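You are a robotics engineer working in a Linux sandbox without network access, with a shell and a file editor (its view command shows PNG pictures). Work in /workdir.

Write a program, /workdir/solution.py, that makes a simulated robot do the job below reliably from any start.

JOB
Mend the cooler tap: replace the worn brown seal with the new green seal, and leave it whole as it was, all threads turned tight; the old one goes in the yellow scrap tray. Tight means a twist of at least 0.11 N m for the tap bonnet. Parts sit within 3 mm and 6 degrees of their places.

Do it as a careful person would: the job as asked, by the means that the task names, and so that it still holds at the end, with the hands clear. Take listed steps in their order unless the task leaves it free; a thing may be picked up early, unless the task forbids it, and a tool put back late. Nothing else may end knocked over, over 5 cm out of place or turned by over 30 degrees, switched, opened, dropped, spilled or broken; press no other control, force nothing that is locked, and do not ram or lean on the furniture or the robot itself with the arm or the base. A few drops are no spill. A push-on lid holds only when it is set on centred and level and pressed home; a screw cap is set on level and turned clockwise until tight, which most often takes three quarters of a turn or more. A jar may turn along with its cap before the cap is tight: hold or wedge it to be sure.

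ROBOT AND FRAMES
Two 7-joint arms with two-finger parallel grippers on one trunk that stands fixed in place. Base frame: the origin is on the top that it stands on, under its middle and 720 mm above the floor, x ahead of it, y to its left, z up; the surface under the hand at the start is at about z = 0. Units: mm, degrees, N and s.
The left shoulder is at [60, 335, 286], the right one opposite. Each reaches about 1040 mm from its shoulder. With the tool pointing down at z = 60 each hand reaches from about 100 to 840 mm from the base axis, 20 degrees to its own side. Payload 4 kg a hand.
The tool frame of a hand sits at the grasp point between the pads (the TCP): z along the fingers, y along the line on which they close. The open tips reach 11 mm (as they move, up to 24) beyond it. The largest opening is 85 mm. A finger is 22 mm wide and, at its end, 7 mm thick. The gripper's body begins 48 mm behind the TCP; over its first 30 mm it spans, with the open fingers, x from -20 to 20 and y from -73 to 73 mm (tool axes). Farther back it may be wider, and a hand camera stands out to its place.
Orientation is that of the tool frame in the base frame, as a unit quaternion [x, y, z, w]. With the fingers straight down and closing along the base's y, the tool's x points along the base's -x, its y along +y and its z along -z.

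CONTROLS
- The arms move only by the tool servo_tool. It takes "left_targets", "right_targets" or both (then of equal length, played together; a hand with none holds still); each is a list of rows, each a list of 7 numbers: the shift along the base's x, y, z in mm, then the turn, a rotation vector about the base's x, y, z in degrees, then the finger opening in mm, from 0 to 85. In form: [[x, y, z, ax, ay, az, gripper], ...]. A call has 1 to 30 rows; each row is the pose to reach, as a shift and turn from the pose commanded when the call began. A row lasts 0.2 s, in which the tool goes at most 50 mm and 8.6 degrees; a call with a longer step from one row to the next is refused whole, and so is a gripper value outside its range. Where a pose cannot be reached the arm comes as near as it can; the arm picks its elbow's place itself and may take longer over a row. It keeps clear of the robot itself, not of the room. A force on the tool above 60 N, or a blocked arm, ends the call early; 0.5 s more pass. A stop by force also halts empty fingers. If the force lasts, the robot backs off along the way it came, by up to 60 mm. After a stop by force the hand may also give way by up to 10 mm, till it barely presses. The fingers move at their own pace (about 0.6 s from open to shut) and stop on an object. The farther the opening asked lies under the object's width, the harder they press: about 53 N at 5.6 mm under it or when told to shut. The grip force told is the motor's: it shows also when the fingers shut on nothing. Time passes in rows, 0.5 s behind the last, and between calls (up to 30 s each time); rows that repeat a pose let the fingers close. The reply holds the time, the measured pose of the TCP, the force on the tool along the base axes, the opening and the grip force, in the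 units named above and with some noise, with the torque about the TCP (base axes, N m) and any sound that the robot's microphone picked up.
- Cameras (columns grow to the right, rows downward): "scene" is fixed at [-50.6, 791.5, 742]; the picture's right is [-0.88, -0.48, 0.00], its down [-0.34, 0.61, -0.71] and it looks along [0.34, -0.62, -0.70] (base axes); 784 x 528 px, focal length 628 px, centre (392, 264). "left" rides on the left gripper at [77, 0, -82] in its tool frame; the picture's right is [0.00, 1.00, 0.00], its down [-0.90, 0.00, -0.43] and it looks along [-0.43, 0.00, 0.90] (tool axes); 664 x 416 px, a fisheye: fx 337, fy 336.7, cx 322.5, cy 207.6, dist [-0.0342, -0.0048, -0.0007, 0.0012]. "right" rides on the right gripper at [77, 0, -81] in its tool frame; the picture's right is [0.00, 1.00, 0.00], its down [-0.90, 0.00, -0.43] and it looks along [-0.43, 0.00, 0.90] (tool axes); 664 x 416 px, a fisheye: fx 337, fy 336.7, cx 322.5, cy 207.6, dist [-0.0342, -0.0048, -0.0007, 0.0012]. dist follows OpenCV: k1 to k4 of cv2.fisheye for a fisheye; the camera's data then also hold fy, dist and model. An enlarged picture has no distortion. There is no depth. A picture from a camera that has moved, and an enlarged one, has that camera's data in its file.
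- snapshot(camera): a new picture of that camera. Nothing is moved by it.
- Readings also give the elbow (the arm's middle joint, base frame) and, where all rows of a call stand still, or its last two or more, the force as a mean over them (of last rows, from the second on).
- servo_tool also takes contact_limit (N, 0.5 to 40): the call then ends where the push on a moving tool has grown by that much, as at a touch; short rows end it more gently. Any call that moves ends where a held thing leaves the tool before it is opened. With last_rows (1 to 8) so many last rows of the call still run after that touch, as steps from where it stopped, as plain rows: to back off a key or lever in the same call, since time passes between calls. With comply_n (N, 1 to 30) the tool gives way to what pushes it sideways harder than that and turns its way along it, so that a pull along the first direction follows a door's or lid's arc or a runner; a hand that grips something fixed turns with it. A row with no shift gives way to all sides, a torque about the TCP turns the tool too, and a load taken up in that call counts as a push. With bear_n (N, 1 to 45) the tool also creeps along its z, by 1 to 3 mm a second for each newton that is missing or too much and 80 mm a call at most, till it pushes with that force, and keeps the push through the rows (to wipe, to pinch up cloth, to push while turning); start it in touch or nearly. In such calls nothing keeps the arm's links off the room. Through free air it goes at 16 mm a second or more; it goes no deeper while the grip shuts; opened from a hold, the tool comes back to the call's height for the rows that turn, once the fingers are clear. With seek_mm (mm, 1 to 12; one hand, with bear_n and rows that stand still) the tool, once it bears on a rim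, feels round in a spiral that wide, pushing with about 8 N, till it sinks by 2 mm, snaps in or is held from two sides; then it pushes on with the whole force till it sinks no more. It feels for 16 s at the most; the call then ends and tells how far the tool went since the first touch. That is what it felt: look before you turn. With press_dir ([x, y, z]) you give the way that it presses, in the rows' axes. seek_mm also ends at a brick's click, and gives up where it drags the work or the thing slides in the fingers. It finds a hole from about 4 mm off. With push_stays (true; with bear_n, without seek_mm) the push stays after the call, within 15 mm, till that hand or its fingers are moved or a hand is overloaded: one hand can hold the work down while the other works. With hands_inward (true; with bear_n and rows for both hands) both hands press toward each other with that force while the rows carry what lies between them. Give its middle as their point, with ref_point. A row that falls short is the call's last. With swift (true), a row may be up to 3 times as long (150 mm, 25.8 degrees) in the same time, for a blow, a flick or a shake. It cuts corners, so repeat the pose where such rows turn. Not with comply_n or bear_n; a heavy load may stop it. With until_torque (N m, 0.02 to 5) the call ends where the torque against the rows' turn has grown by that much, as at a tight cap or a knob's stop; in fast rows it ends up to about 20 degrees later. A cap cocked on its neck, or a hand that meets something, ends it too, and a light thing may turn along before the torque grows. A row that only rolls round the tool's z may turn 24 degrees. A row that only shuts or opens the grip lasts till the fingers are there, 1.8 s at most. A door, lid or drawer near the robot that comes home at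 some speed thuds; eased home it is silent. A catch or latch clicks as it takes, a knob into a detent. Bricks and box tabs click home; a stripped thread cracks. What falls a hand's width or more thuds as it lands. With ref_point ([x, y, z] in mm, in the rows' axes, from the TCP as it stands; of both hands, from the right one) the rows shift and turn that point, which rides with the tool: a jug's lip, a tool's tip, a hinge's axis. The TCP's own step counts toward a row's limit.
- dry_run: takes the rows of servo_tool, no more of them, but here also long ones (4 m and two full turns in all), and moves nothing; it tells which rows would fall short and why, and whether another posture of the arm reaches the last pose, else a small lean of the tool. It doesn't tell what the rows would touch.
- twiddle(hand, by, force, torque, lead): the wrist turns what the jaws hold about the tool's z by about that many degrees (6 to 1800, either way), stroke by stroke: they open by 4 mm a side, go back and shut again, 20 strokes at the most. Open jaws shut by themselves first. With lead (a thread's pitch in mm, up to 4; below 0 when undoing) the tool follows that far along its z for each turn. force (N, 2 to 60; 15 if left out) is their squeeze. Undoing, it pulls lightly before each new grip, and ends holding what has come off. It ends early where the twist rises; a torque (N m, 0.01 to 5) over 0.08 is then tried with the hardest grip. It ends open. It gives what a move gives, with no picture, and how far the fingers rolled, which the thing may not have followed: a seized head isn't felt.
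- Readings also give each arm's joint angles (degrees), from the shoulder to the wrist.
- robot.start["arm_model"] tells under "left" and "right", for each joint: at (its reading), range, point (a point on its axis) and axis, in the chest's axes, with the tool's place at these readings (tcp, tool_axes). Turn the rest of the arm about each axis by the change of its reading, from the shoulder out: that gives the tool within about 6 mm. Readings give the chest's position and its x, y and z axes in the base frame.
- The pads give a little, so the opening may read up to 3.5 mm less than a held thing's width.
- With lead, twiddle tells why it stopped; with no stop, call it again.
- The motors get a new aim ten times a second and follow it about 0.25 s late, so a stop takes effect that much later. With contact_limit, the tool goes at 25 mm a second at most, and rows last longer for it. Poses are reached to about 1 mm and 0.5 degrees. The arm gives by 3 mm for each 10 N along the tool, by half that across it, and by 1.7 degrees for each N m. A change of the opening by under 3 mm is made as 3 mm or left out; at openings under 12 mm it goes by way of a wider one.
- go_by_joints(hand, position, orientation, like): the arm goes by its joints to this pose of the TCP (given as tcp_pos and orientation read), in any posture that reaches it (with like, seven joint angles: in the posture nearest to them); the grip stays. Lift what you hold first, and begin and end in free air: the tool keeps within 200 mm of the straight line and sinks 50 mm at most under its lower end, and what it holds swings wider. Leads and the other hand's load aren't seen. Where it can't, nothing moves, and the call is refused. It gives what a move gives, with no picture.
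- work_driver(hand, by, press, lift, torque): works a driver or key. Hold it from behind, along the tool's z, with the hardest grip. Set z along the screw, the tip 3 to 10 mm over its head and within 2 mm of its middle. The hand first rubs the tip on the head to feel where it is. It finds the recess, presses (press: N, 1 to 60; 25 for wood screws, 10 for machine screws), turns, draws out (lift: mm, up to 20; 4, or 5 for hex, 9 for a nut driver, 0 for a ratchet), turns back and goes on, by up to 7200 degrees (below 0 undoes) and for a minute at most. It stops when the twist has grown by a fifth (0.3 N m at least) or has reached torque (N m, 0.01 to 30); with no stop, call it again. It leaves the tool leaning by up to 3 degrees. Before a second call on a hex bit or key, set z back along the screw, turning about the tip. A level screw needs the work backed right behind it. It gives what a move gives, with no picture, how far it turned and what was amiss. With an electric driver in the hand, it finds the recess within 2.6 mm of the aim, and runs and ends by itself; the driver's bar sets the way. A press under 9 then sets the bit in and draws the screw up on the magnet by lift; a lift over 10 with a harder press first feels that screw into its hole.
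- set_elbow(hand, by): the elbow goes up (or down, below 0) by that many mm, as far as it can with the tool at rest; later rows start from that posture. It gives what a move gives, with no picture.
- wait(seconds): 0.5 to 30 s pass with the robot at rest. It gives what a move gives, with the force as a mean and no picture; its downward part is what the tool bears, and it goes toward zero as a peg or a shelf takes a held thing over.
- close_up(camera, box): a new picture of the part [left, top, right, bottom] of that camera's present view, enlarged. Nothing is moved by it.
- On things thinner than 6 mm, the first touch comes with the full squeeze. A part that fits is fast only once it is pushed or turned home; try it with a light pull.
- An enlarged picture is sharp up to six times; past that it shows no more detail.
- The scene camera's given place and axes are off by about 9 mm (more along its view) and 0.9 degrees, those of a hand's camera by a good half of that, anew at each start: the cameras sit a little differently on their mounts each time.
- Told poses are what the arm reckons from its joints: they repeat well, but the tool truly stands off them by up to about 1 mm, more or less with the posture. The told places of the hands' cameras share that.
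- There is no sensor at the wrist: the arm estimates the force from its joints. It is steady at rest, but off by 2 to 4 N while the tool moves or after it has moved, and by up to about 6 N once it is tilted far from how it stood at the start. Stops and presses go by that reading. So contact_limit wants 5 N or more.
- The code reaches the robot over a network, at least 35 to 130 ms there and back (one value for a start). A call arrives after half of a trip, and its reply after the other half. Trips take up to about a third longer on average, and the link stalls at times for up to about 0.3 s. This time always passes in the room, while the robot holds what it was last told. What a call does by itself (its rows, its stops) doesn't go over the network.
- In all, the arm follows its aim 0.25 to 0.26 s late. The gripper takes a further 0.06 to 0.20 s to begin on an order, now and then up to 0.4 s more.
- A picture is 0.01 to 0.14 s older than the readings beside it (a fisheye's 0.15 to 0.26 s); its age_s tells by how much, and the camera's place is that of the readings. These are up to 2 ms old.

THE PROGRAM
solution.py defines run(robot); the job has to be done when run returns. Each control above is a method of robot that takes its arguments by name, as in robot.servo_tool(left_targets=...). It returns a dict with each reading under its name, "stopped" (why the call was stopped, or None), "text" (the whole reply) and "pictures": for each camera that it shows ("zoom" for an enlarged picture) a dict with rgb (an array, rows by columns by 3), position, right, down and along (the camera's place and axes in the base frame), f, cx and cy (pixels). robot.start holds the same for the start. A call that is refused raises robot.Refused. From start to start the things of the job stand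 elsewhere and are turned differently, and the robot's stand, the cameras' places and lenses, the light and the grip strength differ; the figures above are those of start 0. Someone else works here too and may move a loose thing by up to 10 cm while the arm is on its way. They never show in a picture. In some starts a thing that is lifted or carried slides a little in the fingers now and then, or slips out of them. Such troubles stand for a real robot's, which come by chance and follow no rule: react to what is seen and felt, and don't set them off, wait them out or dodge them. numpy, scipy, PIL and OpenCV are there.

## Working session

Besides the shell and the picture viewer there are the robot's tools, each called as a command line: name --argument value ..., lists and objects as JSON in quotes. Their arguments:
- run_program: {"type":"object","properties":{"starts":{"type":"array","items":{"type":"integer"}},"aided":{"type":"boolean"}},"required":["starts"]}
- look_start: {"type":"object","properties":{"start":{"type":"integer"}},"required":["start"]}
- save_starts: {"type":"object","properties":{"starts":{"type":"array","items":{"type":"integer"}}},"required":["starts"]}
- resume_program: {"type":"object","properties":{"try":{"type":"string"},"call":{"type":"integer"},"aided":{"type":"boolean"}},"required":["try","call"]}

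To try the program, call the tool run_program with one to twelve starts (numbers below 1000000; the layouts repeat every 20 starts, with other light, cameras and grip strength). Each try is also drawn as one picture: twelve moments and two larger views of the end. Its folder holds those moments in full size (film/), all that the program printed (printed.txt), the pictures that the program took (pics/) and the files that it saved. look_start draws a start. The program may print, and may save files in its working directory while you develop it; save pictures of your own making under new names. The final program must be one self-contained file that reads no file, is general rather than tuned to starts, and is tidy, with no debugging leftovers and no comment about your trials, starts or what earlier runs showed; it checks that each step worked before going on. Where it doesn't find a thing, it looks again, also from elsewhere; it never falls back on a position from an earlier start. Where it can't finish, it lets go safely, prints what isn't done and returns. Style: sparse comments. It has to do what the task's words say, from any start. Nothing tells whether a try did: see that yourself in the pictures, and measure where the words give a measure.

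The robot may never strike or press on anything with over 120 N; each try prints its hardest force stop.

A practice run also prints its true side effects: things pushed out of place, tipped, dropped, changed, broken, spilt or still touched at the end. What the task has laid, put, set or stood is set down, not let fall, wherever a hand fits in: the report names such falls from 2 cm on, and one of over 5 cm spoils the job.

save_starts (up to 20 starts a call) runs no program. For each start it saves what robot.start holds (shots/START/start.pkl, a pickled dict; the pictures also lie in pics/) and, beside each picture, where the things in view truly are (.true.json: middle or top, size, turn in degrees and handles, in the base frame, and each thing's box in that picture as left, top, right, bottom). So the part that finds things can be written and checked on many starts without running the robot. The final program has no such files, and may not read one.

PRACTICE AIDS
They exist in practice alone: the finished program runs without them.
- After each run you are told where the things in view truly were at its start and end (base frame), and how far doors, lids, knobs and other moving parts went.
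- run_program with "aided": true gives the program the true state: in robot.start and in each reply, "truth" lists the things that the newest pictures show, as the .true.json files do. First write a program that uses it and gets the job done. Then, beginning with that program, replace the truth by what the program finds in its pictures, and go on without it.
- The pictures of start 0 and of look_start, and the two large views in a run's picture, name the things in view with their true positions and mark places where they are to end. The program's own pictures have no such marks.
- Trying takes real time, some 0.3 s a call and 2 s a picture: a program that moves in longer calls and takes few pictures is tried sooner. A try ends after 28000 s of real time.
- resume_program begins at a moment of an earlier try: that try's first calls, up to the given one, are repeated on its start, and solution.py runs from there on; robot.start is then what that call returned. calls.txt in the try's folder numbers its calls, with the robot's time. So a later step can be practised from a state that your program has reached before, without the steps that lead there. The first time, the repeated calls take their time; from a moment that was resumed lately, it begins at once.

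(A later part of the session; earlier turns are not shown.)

```bash
cd /workdir && grep -v "fit cand\|dry" runs/029_start56/printed.txt | awk '/done: screw/{f=1} f' | cut -c1-200 | head -34; echo; grep -v "fit cand\|dry" runs/029_start51/printed.txt | awk '/#160\]/{f=1} f' | cut -c1-180 | head -30
```

```text
done: screw the bonnet tight
[  711 #442] fit track PADDLE 1 8 p [ 479.7 -180.     0. ] yaw -119.6 tilt 0 score 0.67 err [-0.5 -0.  -0.5] -30.0 0 cpu 0.8 log 65
[  711 #442] fit track PADDLE 1 144 p [ 479.7 -180.     0. ] yaw -119.6 tilt 0 score 0.67 err [-0.5 -0.  -0.5] -30.0 0 cpu 1.9 log 66
[  719 #446] fit track PADDLE 1 8 p [ 480.2 -180.3    0. ] yaw -119.4 tilt 0 score 0.67 err [-0.  -0.4 -0.5] -30.0 0 cpu 0.8 log 67
[  719 #446] fit track PADDLE 1 144 p [ 480.2 -180.4    0. ] yaw -119.6 tilt 0 score 0.67 err [-0.1 -0.4 -0.4] -30.0 0 cpu 1.4 log 68
[  732 #452] pick -> True right [ 480.3 -180.2  150.1] 41 0  | blue tap paddle [470.0, -198.0, 133.0] tilt 1 yaw -31.0
[  744 #460] servo_tool {'contact_limit': 7} right [350.2, -62.1, 114.3] F [0.4, 0.5, 2.5] Tz 0.07 w 20.0 [ 30  29 -18 111  13  43  34] stopped in row 11 (right hand): TOUCH  
[  744 #460] insert -> [350.2 -61.7 113.6] right [350.2 -62.1 114.3] 47 -1  | blue tap paddle [348.0, -83.0, 98.0] tilt 1 yaw -6.0
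[  747 #461] servo_tool {'contact_limit': 30} right [349.8, -61.9, 113.0] F [-0.7, -0.1, 1.8] Tz 0.09 w 20.0 [ 30  29 -18 111  13  42  34] stopped in row 11 (right hand): TOUCH snap 
[  752 #467] fit on_axis PADDLE 1 360 p [349.9 -62.   87. ] yaw -96.0 tilt 0 score 0.67 err [-0.3  0.3 -0.4] -6.0 0 cpu 1.1 log 69
the paddle points the wrong way; trying again
[  760 #472] servo_tool {} right [349.7, -62.8, 125.7] F [1.7, 0.0, 1.6] Tz -0.02 w 20.0 [ 30  27 -17 111  11  44  30]  pop 
[  771 #479] servo_tool {'contact_limit': 7} right [480.2, -180.7, 27.1] F [1.3, -0.4, 2.1] Tz 0.18 w 20.0 [ 14  42  -8 106  10  33  32] stopped in row 10 (right hand): TOUCH  
[  775 #481] set_down -> True right [ 478.9 -180.3  150.3] 40 0  | blue tap paddle [470.0, -199.0, 10.0] tilt 0 yaw -29.0
[  777 #486] fit track PADDLE 1 8 p [ 480.3 -180.3    0. ] yaw -119.0 tilt 0 score 0.68 err [ 0.2  0.5 -0.4] -29.0 0 cpu 0.8 log 70
[  777 #486] fit track PADDLE 1 144 p [ 480.3 -180.3    0. ] yaw -119.0 tilt 0 score 0.68 err [ 0.2  0.5 -0.4] -29.0 0 cpu 1.9 log 71
[  785 #490] fit track PADDLE 1 8 p [ 480.3 -180.3    0. ] yaw -119.6 tilt 0 score 0.66 err [ 0.   0.6 -0.4] -29.0 0 cpu 0.8 log 72
[  785 #490] fit track PADDLE 1 144 p [ 480.3 -180.3    0. ] yaw -119.6 tilt 0 score 0.66 err [ 0.   0.6 -0.4] -29.0 0 cpu 1.3 log 73
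[  795 #493] pick -> True right [ 479.6 -180.1  149.4] 41 0  | blue tap paddle [469.0, -198.0, 133.0] tilt 0 yaw -30.0
[  807 #501] servo_tool {'contact_limit': 7} right [350.1, -61.9, 114.7] F [1.5, 0.1, 2.7] Tz 0.27 w 20.0 [ 28  28 -20 112  14  42  34] stopped in row 10 (right hand): TOUCH  
[  807 #501] insert -> [350.3 -62.1 114. ] right [350.1 -61.9 114.7] 47 0  | blue tap paddle [350.0, -83.0, 98.0] tilt 0 yaw 0.0
[  810 #502] servo_tool {'contact_limit': 30} right [350.1, -61.7, 114.6] F [0.0, -2.3, 3.7] Tz 0.15 w 20.0 [ 28  28 -20 112  14  42  34] stopped in row 10 (right hand): TOUCH  
[  813 #503] servo_tool {'contact_limit': 40} right [350.0, -62.1, 112.3] F [-7.2, -8.7, 40.1] Tz 0.25 w 20.0 [ 28  29 -20 112  14  41  34]  snap 
[  822 #513] fit on_axis PADDLE 1 360 p [349.9 -62.   86.8] yaw -90.4 tilt 0 score 0.67 err [-0.2  0.3 -0.7] 0.0 0 cpu 1.1 log 74
done: press the paddle on
[  828 #516] END real 1080 | blue tap paddle [350.0, -83.0, 97.0] tilt 0 yaw 0.0 tap bonnet [350.0, -62.0, 69.0] tilt 0 yaw 88.0 tap spring [350.0, -62.0, 70.0] tilt 0 yaw 24.0 worn brown seal [570.0,
                                                                                                                                                                                                        

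[  252 #160] servo_tool {} right [568.3, -46.9, 190.1] F [-1.3, -0.6, 0.3] Tz 0.0 w 28.7 [34 42 10 66 -7 72  6] PROVOKED: the held thing left the tool thud 
a part slipped out of the fingers; trying again
[  261 #170] fit find_tray TRAY 1 45 p [570.3 -42.3   0. ] yaw -0.1 tilt 0 score 0.66 err [ 0.3 -0.3 -0.5] 0.0 0 cpu 1.6 log 28
[  277 #185] fit inspect SEAL 3 73 p [568.5 -46.3   4. ] yaw 3.6 tilt 0 score 0.5 err [ 0.5  0.7 -0.5] -14.0 0 cpu 3.1 log 29
[  277 #185] search -> None right [568.6 -46.1 143.5] 91 0  | worn brown seal [568.0, -47.0, 35.0] tilt 0 yaw -14.0
[  282 #189] fit find_tray TRAY 1 45 p [570.1 -41.5   0. ] yaw 0.0 tilt 0 score 0.66 err [ 0.1  0.5 -0.5] 0.0 0 cpu 1.5 log 30
[  287 #194] fit track SEAL 1 4 p [568.9 -46.3   4. ] yaw -6.6 tilt 0 score 0.57 err [ 0.9  0.7 -0.5] -14.0 0 cpu 0.8 log 31
[  287 #194] fit track SEAL 1 73 p [568.9 -46.3   4. ] yaw -2.4 tilt 0 score 0.56 err [ 0.9  0.7 -0.5] -14.0 0 cpu 1.2 log 32
[  294 #198] fit track SEAL 1 4 p [568.5 -46.    4. ] yaw -9.4 tilt 0 score 0.56 err [ 0.5  1.  -0.5] -14.0 0 cpu 0.8 log 33
[  294 #198] fit track SEAL 1 73 p [568.5 -46.    4. ] yaw 1.6 tilt 0 score 0.56 err [ 0.5  1.  -0.5] -14.0 0 cpu 1.0 log 34
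[  306 #204] pick -> True right [568.6 -46.3 150.6] 61 0  | worn brown seal [568.0, -47.0, 128.0] tilt 1 yaw -15.0
[  308 #208] fit find_tray TRAY 1 45 p [570.4 -41.9   0. ] yaw -0.1 tilt 0 score 0.64 err [ 0.4  0.1 -0.5] 0.0 0 cpu 1.6 log 35
[  313 #211] servo_tool {} right [570.0, -41.8, 75.5] F [-0.9, -1.1, -0.6] Tz -0.12 w 28.7 [27 50 -4 73  4 58 58] PROVOKED: the held thing left the tool  
a part slipped out of the fingers; trying again
[  324 #222] fit find_tray TRAY 1 45 p [570.4 -41.9   0. ] yaw 0.0 tilt 0 score 0.65 err [ 0.4  0.1 -0.5] 0.0 0 cpu 1.5 log 37
[  339 #238] fit inspect SEAL 3 73 p [568.8 -43.4   4. ] yaw 6.9 tilt 0 score 0.54 err [-0.2  0.6 -0.5] -10.0 0 cpu 3.5 log 38
[  339 #238] search -> None right [568.7 -43.  143.8] -120 0  | worn brown seal [569.0, -44.0, 35.0] tilt 0 yaw -10.0
[  346 #242] fit find_tray TRAY 1 45 p [570.3 -40.9   0. ] yaw 0.0 tilt 0 score 0.68 err [ 0.3  1.1 -0.5] 0.0 0 cpu 1.6 log 39
[  350 #247] fit track SEAL 1 4 p [568.3 -43.    4. ] yaw 7.7 tilt 0 score 0.67 err [-0.7  1.  -0.5] -10.0 0 cpu 0.8 log 40
[  350 #247] fit track SEAL 1 73 p [568.3 -43.    4. ] yaw 2.2 tilt 0 score 0.67 err [-0.7  1.  -0.5] -10.0 0 cpu 1.1 log 41
[  356 #251] fit track SEAL 1 4 p [568.5 -43.    4. ] yaw 1.9 tilt 0 score 0.64 err [-0.5  1.  -0.5] -10.0 0 cpu 0.7 log 42
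[  356 #251] fit track SEAL 1 73 p [568.5 -43.    4. ] yaw 2.0 tilt 0 score 0.64 err [-0.5  1.  -0.5] -10.0 0 cpu 0.9 log 43
[  368 #257] pick -> True right [568.5 -43.3 150.2] -90 0  | worn brown seal [569.0, -45.0, 127.0] tilt 0 yaw -10.0
[  371 #261] fit find_tray TRAY 1 45 p [570.5 -41.2   0. ] yaw -0.1 tilt 0 score 0.64 err [ 0.5  0.8 -0.5] 0.0 0 cpu 1.5 log 44
[  378 #265] servo_tool {'contact_limit': 7} right [571.0, -40.2, 57.5] F [-0.2, -0.1, 0.9] Tz -0.06 w 5.6 [ 36  52  13  74 -12  56 -81] stopped in row 12 (right hand): TOUCH  
[  381 #267] set_down -> True right [569.8 -41.2 150. ] -89 0  | worn brown seal [571.0, -41.0, 35.0] tilt 0 yaw -9.0
[  383 #271] fit find_tray TRAY 1 45 p [570.6 -40.8   0. ] yaw -0.1 tilt 0 score 0.67 err [ 0.6  1.2 -0.5] 0.0 0 cpu 1.6 log 45
[  383 #272] fit track SEAL 1 4 p [571.2 -40.1   4. ] yaw 7.3 tilt 0 score 0.67 err [ 0.2  0.9 -0.5] -9.0 0 cpu 0.8 log 46
[  383 #272] fit track SEAL 1 73 p [571.2 -40.1   4. ] yaw 1.2 tilt 0 score 0.67 err [ 0.2  0.9 -0.5] -9.0 0 cpu 1.2 log 47
done: scrap the worn seal
```

```bash
cd /workdir && for r in 028_start34 028_start44 029_start40 029_start50 029_start57; do echo == $r; awk '/done: take the spring/{f=1} /done: scrap/{f=0} f' runs/$r/printed.txt | grep -E "PROVOKED|pick ->|set_down ->|search ->|TOUCH" | cut -c1-170; done; grep -E "close_on" runs/029_start46/trace.txt | awk '$1>"#340" && $1<"#600"' | cut -c1-135,190-300 | head -24
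```

```text
== 028_start34
[  258 #164] servo_tool {} right [258.9, 78.2, 74.9] F [-1.3, -0.8, 0.4] Tz 0.0 w 28.8 [ 74  37  15 104 -13  41   8] PROVOKED: the held thing left the tool  
[  285 #191] search -> None right [258.3  78.2 143.5] -94 0  | worn brown seal [258.0, 80.0, 35.0] tilt 0 yaw -108.0
[  311 #209] pick -> True right [258.6  79.  150.5] -79 0  | worn brown seal [257.0, 79.0, 128.0] tilt 0 yaw -108.0
[  321 #217] servo_tool {'contact_limit': 7} right [257.9, 78.8, 57.2] F [-1.1, -0.6, 1.9] Tz 0.07 w 5.6 [ 73  39  14 104 -14  39 -67] stopped in row 10 (right hand): TOU
[  324 #219] set_down -> True right [258.1  79.1 150.2] -79 0  | worn brown seal [257.0, 79.0, 35.0] tilt 0 yaw -108.0
== 028_start44
[  290 #184] servo_tool {} right [257.8, 78.5, 150.1] F [1.1, 1.5, -1.1] Tz 0.02 w 28.8 [ 57  30 -10  99   6  52 -10] PROVOKED: the held thing left the tool  
[  316 #209] search -> None right [257.7  79.  143.9] -94 0  | worn brown seal [259.0, 80.0, 35.0] tilt 0 yaw -113.0
[  345 #228] pick -> True right [257.7  79.9 149.7] -79 0  | worn brown seal [258.0, 80.0, 126.0] tilt 1 yaw -112.0
[  355 #236] servo_tool {'contact_limit': 7} right [257.4, 79.3, 58.2] F [-1.0, 0.6, 0.5] Tz -0.04 w 5.6 [ 70  38   9 104 -10  38 -70] stopped in row 11 (right hand): TOU
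[  358 #238] set_down -> True right [257.8  78.9 150.6] -79 0  | worn brown seal [257.0, 79.0, 35.0] tilt 0 yaw -112.0
== 029_start40
[  234 #142] servo_tool {} right [258.3, 79.0, 190.3] F [1.3, 1.2, 0.9] Tz 0.12 w 28.8 [67 26  4 95 -2 59 -2] PROVOKED: the held thing left the tool thud 
[  259 #167] search -> None right [257.7  77.3 144.2] -94 0  | worn brown seal [258.0, 78.0, 35.0] tilt 0 yaw -111.0
[  287 #186] pick -> True right [257.6  77.7 150.3] -79 0  | worn brown seal [258.0, 78.0, 127.0] tilt 0 yaw -111.0
[  296 #194] servo_tool {'contact_limit': 7} right [257.5, 78.3, 57.7] F [-0.1, -0.2, 1.6] Tz 0.09 w 5.6 [ 78  39  21 104 -21  40 -60] stopped in row 11 (right hand): TOU
[  299 #196] set_down -> True right [257.1  78.8 150.6] -80 0  | worn brown seal [258.0, 79.0, 35.0] tilt 0 yaw -111.0
== 029_start50
[  265 #162] servo_tool {} left [182.9, -132.5, 150.5] F [0.9, 0.3, 0.8] Tz -0.03 w 28.9 [ 64  33 -16  93  11  55  -9] PROVOKED: the held thing left the tool thud 
[  293 #188] search -> None left [ 183.9 -134.3  144.3] 90 0  | worn brown seal [184.0, -135.0, 35.0] tilt 0 yaw -113.0
[  323 #207] pick -> True left [ 184.2 -135.2  149.5] 60 0  | worn brown seal [185.0, -135.0, 126.0] tilt 0 yaw -113.0
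[  332 #215] servo_tool {'contact_limit': 7} left [181.6, -131.8, 58.4] F [1.0, -1.9, 1.3] Tz 0.05 w 5.7 [ 85  41  15 100 -14  41 -48] stopped in row 10 (left hand): TOUC
[  336 #217] set_down -> True left [ 181.1 -130.5  150. ] 60 0  | worn brown seal [183.0, -132.0, 35.0] tilt 0 yaw -112.0
== 029_start57
[  245 #158] set_down -> False right [ 204.9 -196.4  190.1] 2 0  | worn brown seal [205.0, -196.0, 167.0] tilt 0 yaw -119.0
[  259 #164] servo_tool {'contact_limit': 7} right [380.3, 200.4, 53.3] F [-1.5, 0.3, 1.0] Tz 0.01 w 5.7 [61 56  5 64 -5 60  4] stopped in row 12 (right hand): TOUCH  
[  262 #166] set_down -> True right [380.4 201.4 150.3] 1 0  | worn brown seal [380.0, 200.0, 31.0] tilt 0 yaw -105.0
[  298 #186] pick -> True right [367.9 208.  150.5] 90 -15  | worn brown seal [371.0, 207.0, 128.0] tilt 0 yaw -103.0
[  302 #188] servo_tool {} right [231.6, -112.9, 170.3] F [-0.1, 1.0, -0.9] Tz 0.03 w 28.9 [ 45   9 -10 127   5  46  62] PROVOKED: the held thing left the tool thud 
[  320 #209] search -> None right [220.4 -71.2 143.1] -118 0  | worn brown seal [216.0, -50.0, 10.0] tilt 90 yaw -169.0
[  409 #256] pick -> True left [218.6 -69.7 148.1] -10 0  | worn brown seal [216.0, -52.0, 130.0] tilt 90 yaw -169.0
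[  419 #264] servo_tool {'contact_limit': 7} left [208.9, -246.1, 32.5] F [1.6, 1.1, 3.1] Tz 0.1 w 16.9 [ 64  57 -22  72  23  56   0] stopped in row 11 (left hand): TOUCH
[  422 #266] set_down -> True left [ 208.6 -245.1  150.2] -15 0  | worn brown seal [209.0, -228.0, 14.0] tilt 90 yaw 180.0
#45 t70 go/close_on servo_tool right [288.9, 299.4, 112.9] F[0.2, 1.5, 1.7] T[-0.27, 0.05, 0.12] w43.5 j[ 72  60   8  44  -7  76 -67] |ew[406.0, 329.0, 31.0]/0 
#351 t544 go/close_on servo_tool right [329.3, 1.3, 21.7] F[-0.1, 0.1, 1.0] T[-0.14, -0.17, 0.19] w83.5 j[ 33  39 -15 122   1   8  39] pr[438.0, -22.0, 12.0]/0 wor[308.0, 80.0, 35.0]/0 new[327.0, 4.0, 10.0]/90 
#391 t602 go/close_on servo_tool right [330.2, 2.3, 21.9] F[-0.2, 0.9, 1.3] T[-0.26, 0.0, 0.27] w83.5 j[ 32  40 -17 122   5   8  36] | [438.0, -22.0, 12.0]/0 wor[308.0, 80.0, 35.0]/0 new[328.0, 4.0, 10.0]/90 
#430 t680 go/close_on servo_tool right [330.9, 3.4, 22.0] F[1.0, 0.9, 0.8] T[-0.17, 0.13, 0.3] w83.5 j[ 45  38   1 122 -50  14 -91] | p438.0, -22.0, 12.0]/0 wor[308.0, 81.0, 35.0]/0 new[330.0, 5.0, 10.0]/90 
#473 t757 go/close_on servo_tool right [331.9, 3.8, 22.1] F[-0.1, 0.2, 0.5] T[-0.2, -0.04, 0.13] w83.5 j[ 55  39  16 123 -68  21 -75] |r[438.0, -22.0, 12.0]/0 wor[308.0, 82.0, 35.0]/0 new[331.0, 6.0, 10.0]/90 
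#515 t812 go/close_on servo_tool right [333.7, 4.0, 22.0] F[0.9, 0.6, 1.9] T[-0.22, 0.14, 0.21] w83.5 j[ 37  39 -10 122 -24   9  64] | [438.0, -22.0, 12.0]/0 wor[308.0, 82.0, 35.0]/0 new[331.0, 6.0, 10.0]/90 
#577 t930 go/close_on servo_tool right [335.0, 6.4, 24.0] F[0.3, 0.4, 0.9] T[-0.24, -0.04, 0.3] w71.6 j[ 42  42 -12 109  16  31  43] | [438.0, -22.0, 12.0]/0 wor[308.0, 83.0, 35.0]/0 new[333.0, 7.0, 10.0]/90 
```

```bash
cd /workdir; ls; wc -l src/*
```

```text
__pycache__
build.py
core.py
ed.py
ex
final_027.py
m0.png
m1.png
mont.py
pics
runs
sh.sh
shots
solution.py
src
src_014
src_017
src_018
src_026
src_029
start0
summ.py
    73 src/10_base.py
   184 src/20_shapes.py
   182 src/30_view.py
   133 src/40_fit.py
   229 src/50_arm.py
   271 src/60_room.py
   788 src/70_job.py
    94 src/dev.py
     1 src/drop.py
    37 src/exp1.py
  1992 total
```

```bash
cd /workdir; cat src/10_base.py src/20_shapes.py src/30_view.py
```

```text
"""Mend the cooler tap: strip it, swap the worn seal for the new one and build it up again."""
import contextlib
import functools
import itertools

import cv2
import numpy as np
from scipy.optimize import least_squares
from scipy.sparse.csgraph import dijkstra
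from scipy.spatial.transform import Rotation

UP = np.array([0.0, 0.0, 1.0])


class Trouble(Exception):
    """A step did not work and may be tried again."""


class Dropped(Trouble):
    """The held part left the fingers."""


class OutOfReach(Trouble):
    """The arm fell short of a pose."""


class GiveUp(Exception):
    """The job cannot be finished."""


def wrap(angle):
    return (angle + 180) % 360 - 180


def turn(vector):
    return Rotation.from_rotvec(vector, degrees=True).as_matrix()


def heading(vector):
    return np.degrees(np.arctan2(vector[..., 1], vector[..., 0]))


def direction(angle):
    return np.array([np.cos(np.radians(angle)), np.sin(np.radians(angle)), 0.0])


def length(vector):
    return np.linalg.norm(vector, axis=-1)


def unit(vector):
    return vector / (length(vector)[..., None] + 1e-9)


def angle_between(a, b):
    return np.degrees(np.arccos(np.clip((unit(a) * unit(b)).sum(-1), -1, 1)))


def at_height(point, z):
    return np.array([point[0], point[1], z], float)


def apart(a, b):
    return length(np.asarray(a)[..., :2] - np.asarray(b)[..., :2])


def cheapest(items, costs):
    """The items whose cost is finite, the cheapest first."""
    return [items[i] for i in np.argsort(costs) if np.isfinite(costs[i])]


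def grid(*axes):
    return np.stack(np.meshgrid(*axes, indexing="ij"), -1).astype(float)
# ---------------------------------------------------------------- shapes

BOX_EDGES = [(np.roll([1.0, 0, 0], k), np.roll([0.0, a, b], k)) for k in range(3) for a in (-1, 1) for b in (-1, 1)]


class Shape:
    """Drums (radius, z0, z1) on the z axis, boxes (low, high) and the rings (radius, z) that show as edges.

    Ribs are rings that show only where they face the eye; the bore is a drum cut out from above.
    """

    def __init__(self, drums=(), boxes=(), rings=None, ribs=(), rounding=0.0, bore=None):
        self.drums, self.ribs, self.rounding, self.bore = list(drums), list(ribs), rounding, bore
        self.boxes = [np.array(box, float) for box in boxes]
        self.rings = [(r, z) for r, *ends in self.drums for z in ends] if rings is None else list(rings)
        self.hull, self.core = self.corners(self.drums, 0), self.corners(self.drums[:1], 2.5)

    def corners(self, drums, inset):
        """Points on the rims of the drums and at the corners of the boxes, so far inside them."""
        points = [(r - inset) * direction(a) + z * UP for r, z0, z1 in drums for z in np.linspace(z0 + inset, z1 - inset, 3)
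                  for a in range(0, 360, 30)]
        return np.array(points + [p for low, high in self.boxes for p in itertools.product(*zip(low + inset, high - inset))])

    def distance(self, points):
        radial = np.hypot(points[..., 0], points[..., 1])
        gaps = [np.stack([radial - r, np.abs(points[..., 2] - (z0 + z1) / 2) - (z1 - z0) / 2], -1)
                for r, z0, z1 in self.drums]
        gaps += [np.abs(points - (low + high) / 2) - (high - low) / 2 for low, high in self.boxes]
        gap = np.min([length(np.maximum(g, 0)) + np.minimum(g.max(-1), 0) for g in gaps], 0)
        return gap if self.bore is None else np.maximum(gap, np.minimum(self.bore[0] - radial, points[..., 2] - self.bore[1]))

    def crosses(self, points, eye, shrink=0.25):
        """Which sight lines from the points to the eye pass through the shape."""
        ray = eye - points
        ray = np.where(np.abs(ray) < 1e-6, 1e-6, ray)
        hit = np.zeros(points.shape[:-1], bool)
        inset = shrink + 0.3 * self.rounding
        for low, high in self.boxes:
            a, b = (low + inset - points) / ray, (high - inset - points) / ray
            hit |= np.maximum(np.minimum(a, b).max(-1), 0) < np.minimum(np.maximum(a, b).min(-1), 1)
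        square = (ray[..., :2] ** 2).sum(-1)
        middle = -(points[..., :2] * ray[..., :2]).sum(-1) / square
        for r, z0, z1 in self.drums:
            half = middle ** 2 - ((points[..., :2] ** 2).sum(-1) - (r - shrink) ** 2) / square
            half = np.sqrt(np.maximum(half, 0))
            a, b = (z0 + shrink - points[..., 2]) / ray[..., 2], (z1 - shrink - points[..., 2]) / ray[..., 2]
            enter = np.maximum(np.maximum(np.minimum(a, b), middle - half), 0)
            hit |= enter < np.minimum(np.minimum(np.maximum(a, b), middle + half), 1)
        if self.bore is not None:
            r, z0, z1 = self.bore
            mouth = points + ray * (z1 - points[..., 2:]) / ray[..., 2:]
            hit &= (np.maximum(length(points[..., :2]), length(mouth[..., :2])) > r) | (points[..., 2] < z0)
        return hit

    def edges(self, eye, spacing):
        """Points and tangents of the edges that the eye can see."""
        points, tangents, lines = [], [], []
        for r, z in self.rings + self.ribs:
            angle = np.linspace(0, 2 * np.pi, max(8, int(2 * np.pi * r / spacing)), endpoint=False)
            if (r, z) in self.ribs:
                angle = angle[np.cos(angle) * eye[0] + np.sin(angle) * eye[1] > 0.6 * length(eye)]
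            points.append(np.stack([r * np.cos(angle), r * np.sin(angle), np.full_like(angle, z)], -1))
            tangents.append(np.stack([-np.sin(angle), np.cos(angle), 0 * angle], -1))
        for r, z0, z1 in self.drums:
            if length(eye[:2]) > r:
                for side in (-1, 1):
                    limb = r * direction(heading(eye) + side * np.degrees(np.arccos(r / length(eye[:2]))))
                    lines.append((limb + z0 * UP, limb + z1 * UP))
        for low, high in self.boxes:
            half = (high - low) / 2 - self.rounding
            for along, outward in BOX_EDGES:
                middle = (low + high) / 2 + outward * half
                if self.rounding:
                    facing = (outward * (eye - middle))[outward != 0]
                    if facing[0] * facing[1] > 0:
                        continue
                    normal = unit(np.cross(along, eye - middle))
                    middle = middle + self.rounding * normal * np.sign(normal @ outward)
                lines.append((middle - along * half, middle + along * half))
        for a, b in lines:
            count = max(1, int(length(b - a) / spacing))
            points.append(a + np.outer((np.arange(count) + 0.5) / count, b - a))
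            tangents.append(np.tile(unit(b - a), (count, 1)))
        points, tangents = np.vstack(points), np.vstack(tangents)
        seen = ~self.crosses(points, eye)
        return points[seen], tangents[seen]


class Body:
    """A shape at a place; the margin is the room that the hand leaves round it."""

    def __init__(self, shape, p, R=np.eye(3), margin=1.2):
        self.shape, self.p, self.R, self.margin = shape, np.array(p, float), R, margin

    def local(self, points):
        return (points - self.p) @ self.R

    def world(self, points):
        return np.asarray(points, float) @ self.R.T + self.p

    def distance(self, points):
        return self.shape.distance(self.local(points)) - self.margin

    @property
    def bottom(self):
        return self.world(self.shape.hull)[:, 2].min()

    @property
    def top(self):
        return self.world(self.shape.hull)[:, 2].max()

    @property
    def upright(self):
        return self.R[2, 2] > 0.97

    @property
    def level(self):
        return abs(self.R[2, 2]) > 0.97

    def turned(self, vector):
        """The body turned about its core."""
        pivot, R = self.world(self.shape.core.mean(0)), turn(vector)
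        return Body(self.shape, pivot + R @ (self.p - pivot), R @ self.R)

    def gap(self, others):
        """How far it stands clear of the table and the other bodies."""
        points = self.world(np.vstack([self.shape.hull, self.shape.core]))
        return min([self.bottom] + [other.distance(points).min() + other.margin for other in others])

    def hides(self, points, eye, shrink=0.25):
        return self.shape.crosses(self.local(points), self.local(eye), shrink)


SEAL = Shape(drums=[(10.5, 0, 18), (3.6, 18, 58.5), (2.2, 58.5, 61)])
SPRING = Shape(drums=[(7.5, 0, 24)], rings=[(r, z) for r in (5.25, 7.5) for z in (0, 24)],
               ribs=[(7.3, z) for z in range(3, 24, 3)])
STEM = Shape(drums=[(3.6, 25, 58.5), (2.2, 58.5, 61)], rings=[(2.2, 61)])
BONNET = Shape(drums=[(19.5, 0, 29.4), (18.5, 29.4, 34)], rings=[(15.5, 0), (19.4, 0), (19.4, 31), (18.6, 34), (4.2, 34.3)])
PADDLE = Shape(drums=[(10, 0.2, 19.1)], rounding=1.8,
               boxes=[[(4, -7.8, 4), (21.6, 7.8, 17.5)], [(20.7, -14.6, 0), (51.5, 14.6, 11)]])
TRAY = Shape(boxes=[[(-60, -45, 0), (60, 45, 4)], [(-60, -45, 0), (-56, 45, 25)], [(56, -45, 0), (60, 45, 25)],
                    [(-60, -45, 0), (60, -41, 25)], [(-60, 41, 0), (60, 45, 25)]])
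ROUGH_TRAY = Shape(drums=[(70, 0, 25)])
STAND = Shape(drums=[(15.5, 10, 64)], bore=(11.25, 40, 64),
              boxes=[[(-70, -60, 0), (50, 60, 4)], [(-54, -30, 0), (-47, 30, 64)], [(-50, -8, 26), (0, 8, 43)]])
HEAD = Shape(drums=[(19.5, 52.3, 79.3), (18.8, 79.3, 86.3), (10, 87.2, 106.1)], rounding=1.8,
             rings=[(19.4, 53.1), (18.6, 85.3), (10, 87.2), (10, 106.1)], boxes=[box + 87 * UP for box in PADDLE.boxes])
TAP = Shape(drums=HEAD.drums, rings=HEAD.rings, rounding=1.8, boxes=HEAD.boxes + STAND.boxes[:1])
RIM = Shape(drums=[(15.5, 56, 64)], rings=[(11.25, 64), (15.5, 64)])
SHEET = Shape(boxes=[[(-30, -210, 0), (0, 210, 297)]])
SHEET_PROP = Shape(boxes=[[(-195, -210, 0), (-130, 210, 265)], [(-130, -210, 0), (-70, 210, 135)]])
SHEET_LEAN = 26.5
WALL = Shape(boxes=[[(-600, -2000, 0), (0, 2000, 2000)]])
BINS = Shape(boxes=[[(-600, 440, 0), (120, 800, 90)], [(-600, -800, 0), (120, -440, 90)]])
COLUMN = Shape(drums=[(52, 0, 250), (72, 210, 350)])
UPRIGHT_ARM = Shape(drums=[(85, 250, 800)])
MAST = Shape(drums=[(50, 0, 110)], boxes=[[(-130, -35, 60), (55, 35, 150)], [(-200, -45, 150), (25, 45, 900)]])


def finger_tip(width):
    """How far the pads reach beyond the tool point at this opening."""
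    return np.interp(width, [0, 20, 40, 60, 85], [23.5, 23.5, 22, 18.5, 11])


def hand_shape(width):
    """What the hand hides from its own camera."""
    tip, half = finger_tip(width), width / 2
    boxes = [[(-20, -73, -78), (20, 73, -45)]]
    for side in (-1, 1):
        for x, near, far, end in ((11, 0, 7.5, tip), (10, 5, 15, tip - 4), (15, 5, 24, tip - 22), (20, -4, 36, tip - 38)):
            boxes.append(np.sort([(-x, side * (half + near), -50), (x, side * (half + far), end)], 0))
    return Shape(boxes=boxes)


def hand_balls(width):
    """Balls (x, y, z, radius) in the tool's axes that cover the hand, its camera and the wrist."""
    tip, half = finger_tip(width), width / 2
    balls = [(0, 0, -z, 46) for z in range(95, 320, 40)] + [(80, 0, -93, 32), (50, 0, -110, 25)]
    for side in (-1, 1):
        balls += [(45, side * 20, -165, 32), (0, side * (48 + width / 9), -68, 19), (0, side * (half + 17), tip - 50, 15)]
        for x in (-1, 1):
            balls += [(7.5 * x, side * (half + 3.5), tip - 3.5, 3.5), (5 * x, side * (half + 7), tip - 14, 6.5),
                      (3 * x, side * (half + 9), tip - 30, 10), (10 * x, side * (half + 6), tip - 50, 10)]
    return np.array(balls, float)
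# ---------------------------------------------------------------- pictures

HUES = {"blue": (200, 245, 0.4, 1), "green": (105, 170, 0.35, 1), "yellow": (34, 60, 0.65, 1), "brown": (18, 38, 0.33, 0.64)}


class View:
    """One picture with its camera; the mount is a correction (shift, turn) of the told place."""

    def __init__(self, picture, mount=np.zeros(6), grey=None, hand=None):
        self.rgb = picture["rgb"].astype(np.float32) + 3
        self.told_p = np.array(picture["position"], float)
        axes = np.array([picture["right"], picture["down"], picture["along"]], float)
        self.told_R = Rotation.from_matrix(axes.T).as_matrix()
        self.focal = np.array([picture["f"], picture.get("fy", picture["f"])], float)
        self.centre = np.array([picture["cx"], picture["cy"]], float) - 0.5
        self.dist = picture["dist"] if picture.get("model") == "fisheye" else None
        self.size = np.array(self.rgb.shape[1::-1])
        self.hand = hand
        self.fields, self.masks = {}, {}
        self.mount(mount)
        self.grey = self.table_colour() if grey is None else grey

    def mount(self, mount):
        self.p = self.told_p + self.told_R @ mount[:3]
        self.R = self.told_R @ turn(mount[3:])

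    def stretch(self, angle):
        return 1 + angle ** 2 * np.polyval(self.dist[::-1], angle ** 2)

    def project(self, points):
        v = (points - self.p) @ self.R
        if self.dist is None:
            return v[..., :2] / np.maximum(v[..., 2:], 1e-3) * self.focal + self.centre
        radial = np.hypot(v[..., 0], v[..., 1]) + 1e-9
        angle = np.minimum(np.arctan2(radial, v[..., 2]), 1.5)
        return v[..., :2] * (angle * self.stretch(angle) / radial)[..., None] * self.focal + self.centre

    def hit(self, pixels, z=0.0):
        """Where the pixels' rays meet the level z."""
        m = (pixels - self.centre) / self.focal
        if self.dist is not None:
            angle = radial = length(m) + 1e-9
            for _ in range(6):
                angle = radial / self.stretch(angle)
            m = m * (np.tan(angle) / radial)[..., None]
        ray = np.concatenate([m, np.ones_like(m[..., :1])], -1) @ self.R.T
        return self.p + ray * ((z - self.p[2]) / np.minimum(ray[..., 2], -1e-3))[..., None]

    def shows(self, points, others=()):
        """Which points are in the picture and hidden neither by the hand nor by the other bodies."""
        pixels = self.project(points)
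        seen = ((pixels > 1) & (pixels < self.size - 2)).all(-1)
        for other in others:
            seen &= ~other.hides(points, self.p)
        return seen if self.hand is None else seen & ~self.hand.hides(points, self.p, -1.0)

    def sample(self, image, points):
        """The image's values at points laid out in rows and columns; 0 outside it."""
        pixels = np.clip(self.project(points), -9, 9999).astype(np.float32)
        return cv2.remap(image.astype(np.float32, copy=False), pixels, None, cv2.INTER_LINEAR)

    def table_colour(self):
        """The common grey on the level of the table that is darker than the wall and the arms."""
        points = grid(np.arange(0, 700, 6), np.arange(-600, 600, 6), [0])[:, :, 0]
        colours = self.sample(cv2.blur(self.rgb, (3, 3)), points)[self.shows(points)]
        colours = colours[(colours.min(1) > 0.6 * colours.max(1)) & (colours.min(1) > 20)]
        if len(colours) < 50:
            return np.full(3, 100, np.float32)
        level = np.log(colours.mean(1))
        steps = np.arange(4.1, 5.2, 0.05)
        peak = steps[np.argmax([(np.abs(level - step) < 0.15).sum() * np.exp(-1.3 * step) for step in steps])]
        return np.median(colours[np.argsort(np.abs(level - peak))[:len(level) // 5]], 0)

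    def hsv(self):
        return cv2.split(cv2.cvtColor(cv2.GaussianBlur(self.rgb, (0, 0), 0.8) / self.grey, cv2.COLOR_RGB2HSV))

    def mask(self, colour):
        if colour not in self.masks:
            self.masks[colour] = self.pixels_of(colour).astype(np.float32)
        return self.masks[colour]

    def pixels_of(self, colour):
        hue, saturation, value = self.hsv
        if colour == "white":
            return (saturation < 0.3) & (value > 1.45)
        if colour == "cream":
            return (saturation < 0.3) & (value > 1.25)
        if colour == "steel":
            scale = self.focal[0] * max(-self.R[2, 2], 0.3) / self.p[2]
            fine, coarse = (cv2.GaussianBlur(np.log(self.rgb.mean(2) + 8), (0, 0), k * max(scale, 1.7)) for k in (0.25, 0.8))
            striped = (np.abs(fine - coarse) > 0.03).astype(np.float32)
            return (cv2.GaussianBlur(striped, (0, 0), 2.5 * scale) > 0.5) & (cv2.GaussianBlur(saturation, (0, 0), scale) < 0.2)
        if colour == "table":
            level = cv2.GaussianBlur(np.log(value), (0, 0), 0.8)
            slope = np.hypot(*np.gradient(level))
            return (saturation < 0.12) & (value > 0.55) & (value < 1.5) & (slope < 0.03)
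        low, high, least, most = HUES[colour]
        return (hue > low) & (hue < high) & (saturation > least) & (saturation <= most) & (value > 0.3)

    def blobs(self, colour, z, smallest, largest):
        """Middles of the patches of a colour whose area on the level z suits."""
        mask = cv2.morphologyEx(self.mask(colour).astype(np.uint8), cv2.MORPH_CLOSE, np.ones((3, 3)))
        found = []
        for contour in cv2.findContours(mask, cv2.RETR_LIST, cv2.CHAIN_APPROX_NONE)[0]:
            moments = cv2.moments(self.hit(contour[:, 0].astype(float), z)[:, :2].astype(np.float32))
            if len(contour) > 8 and smallest < moments["m00"] < largest:
                found.append(np.array([moments["m10"] / moments["m00"], moments["m01"] / moments["m00"], z]))
        return found

    def table_round(self, point, inner, outer):
        """The share of a ring round the point that shows bare table."""
        ring = np.array([[at_height(point, 0) + r * direction(a) for a in range(0, 360, 10)]
                         for r in np.linspace(inner, outer, 4)])
        seen = self.shows(ring)
        return self.sample(self.mask("table"), ring)[seen].sum() / max(seen.sum(), 40)

    def edge_field(self, pixels):
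        """Edge strength and doubled edge direction at a scale of so many pixels."""
        sigma = 2 ** (round(2 * np.log2(max(0.45 * pixels, 0.7))) / 2)
        if sigma not in self.fields:
            image = cv2.GaussianBlur(np.log(self.rgb + 8), (0, 0), sigma) * (2.5 * sigma)
            image = image - 0.6 * image.mean(2, keepdims=True)
            dx, dy = cv2.Sobel(image, -1, 1, 0) / 8, cv2.Sobel(image, -1, 0, 1) / 8
            xx, yy, xy = (dx * dx).sum(2), (dy * dy).sum(2), (dx * dy).sum(2)
            strength = np.sqrt(xx + yy) + 1e-6
            field = np.dstack([xx - yy, 2 * xy]) / (strength * (strength + 0.08))[..., None]
            self.fields[sigma] = cv2.GaussianBlur(field, (0, 0), 0.8 * sigma)
        return self.fields[sigma]


def spot_colour(views, colour, z, areas, ring):
    """Places of coloured things that stand on the bare table, the likeliest first."""
    found = [(view.table_round(point, *ring), point) for view in views for point in view.blobs(colour, z, *areas)]
    places = []
    for share, point in sorted(found, key=lambda item: -item[0]):
        if share > 0.25 and length(point) < 1200 and all(apart(point, other) > 45 for other in places):
            places.append(point)
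    return places


def find_leaflet(views, tap):
    """The leaflet that stands behind the tap, from its printed face and its edges against the table."""
    slope = np.array([-np.sin(np.radians(SHEET_LEAN)), 0, np.cos(np.radians(SHEET_LEAN))])
    side = np.array([0, 1.0, 0])
    along, rise = np.linspace(-200, 200, 14), np.linspace(10, 230, 7)
    face = np.array([y * side + h * slope for y in along[::2] for h in rise[1::2]])
    inside = np.array([y * side + 5 * slope for y in along] + [s * 205 * side + h * slope for s in (-1, 1) for h in rise])
    outward = np.array([[1.0, 0, 0]] * len(along) + [s * side for s in (-1, 1) for _ in rise])
    images = []
    for view in views:
        white = view.mask("white").astype(np.uint8)
        paper = cv2.morphologyEx(white, cv2.MORPH_CLOSE, np.ones((11, 11)))
        ink = np.minimum(cv2.blur((paper - white).astype(np.float32), (41, 41)) * 15, 1)
        images.append((view, paper.astype(np.float32), ink, view.mask("table")))

    def score(places, gap):
        R = turn(places[:, 2:] * UP)
        feet = places * [1, 1, 0]

        def put(points):
            return np.einsum("nij,kj->nki", R, points) + feet[:, None]

        total = 0
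        for view, paper, ink, table in images:
            edge = view.sample(paper, put(inside - outward * gap / 2)) * view.sample(table, put(inside + outward * (gap + 12)))
            total = total + edge.mean(1) * (0.2 + view.sample(ink, put(face)).mean(1))
        return total

    facings = heading(tap.R[:, 0]) + np.arange(-56, 57, 4)
    offsets = grid(np.arange(60, 400, 12), np.arange(-300, 301, 20), facings).reshape(-1, 3)
    feet = tap.p - np.einsum("nij,nj->ni", turn(offsets[:, 2:] * UP), offsets * [1, 1, 0])
    places = np.c_[feet[:, :2], offsets[:, 2]]
    best = places[np.argmax(np.concatenate([score(part, 14) for part in np.array_split(places, 4)]))]
    for step in (6, 2):
        places = best + grid(*[np.arange(-4, 5)] * 3).reshape(-1, 3) * [step, step, step / 4]
        scores = score(places, step)
        best = places[scores >= 0.98 * scores.max()].mean(0)
    if scores.max() < 0.15:
        return []
    foot, R = at_height(best, 0), turn(best[2] * UP)
    return [Body(SHEET, foot, R @ turn([0, -SHEET_LEAN, 0]), 16.0), Body(SHEET_PROP, foot, R, 16.0)]
```

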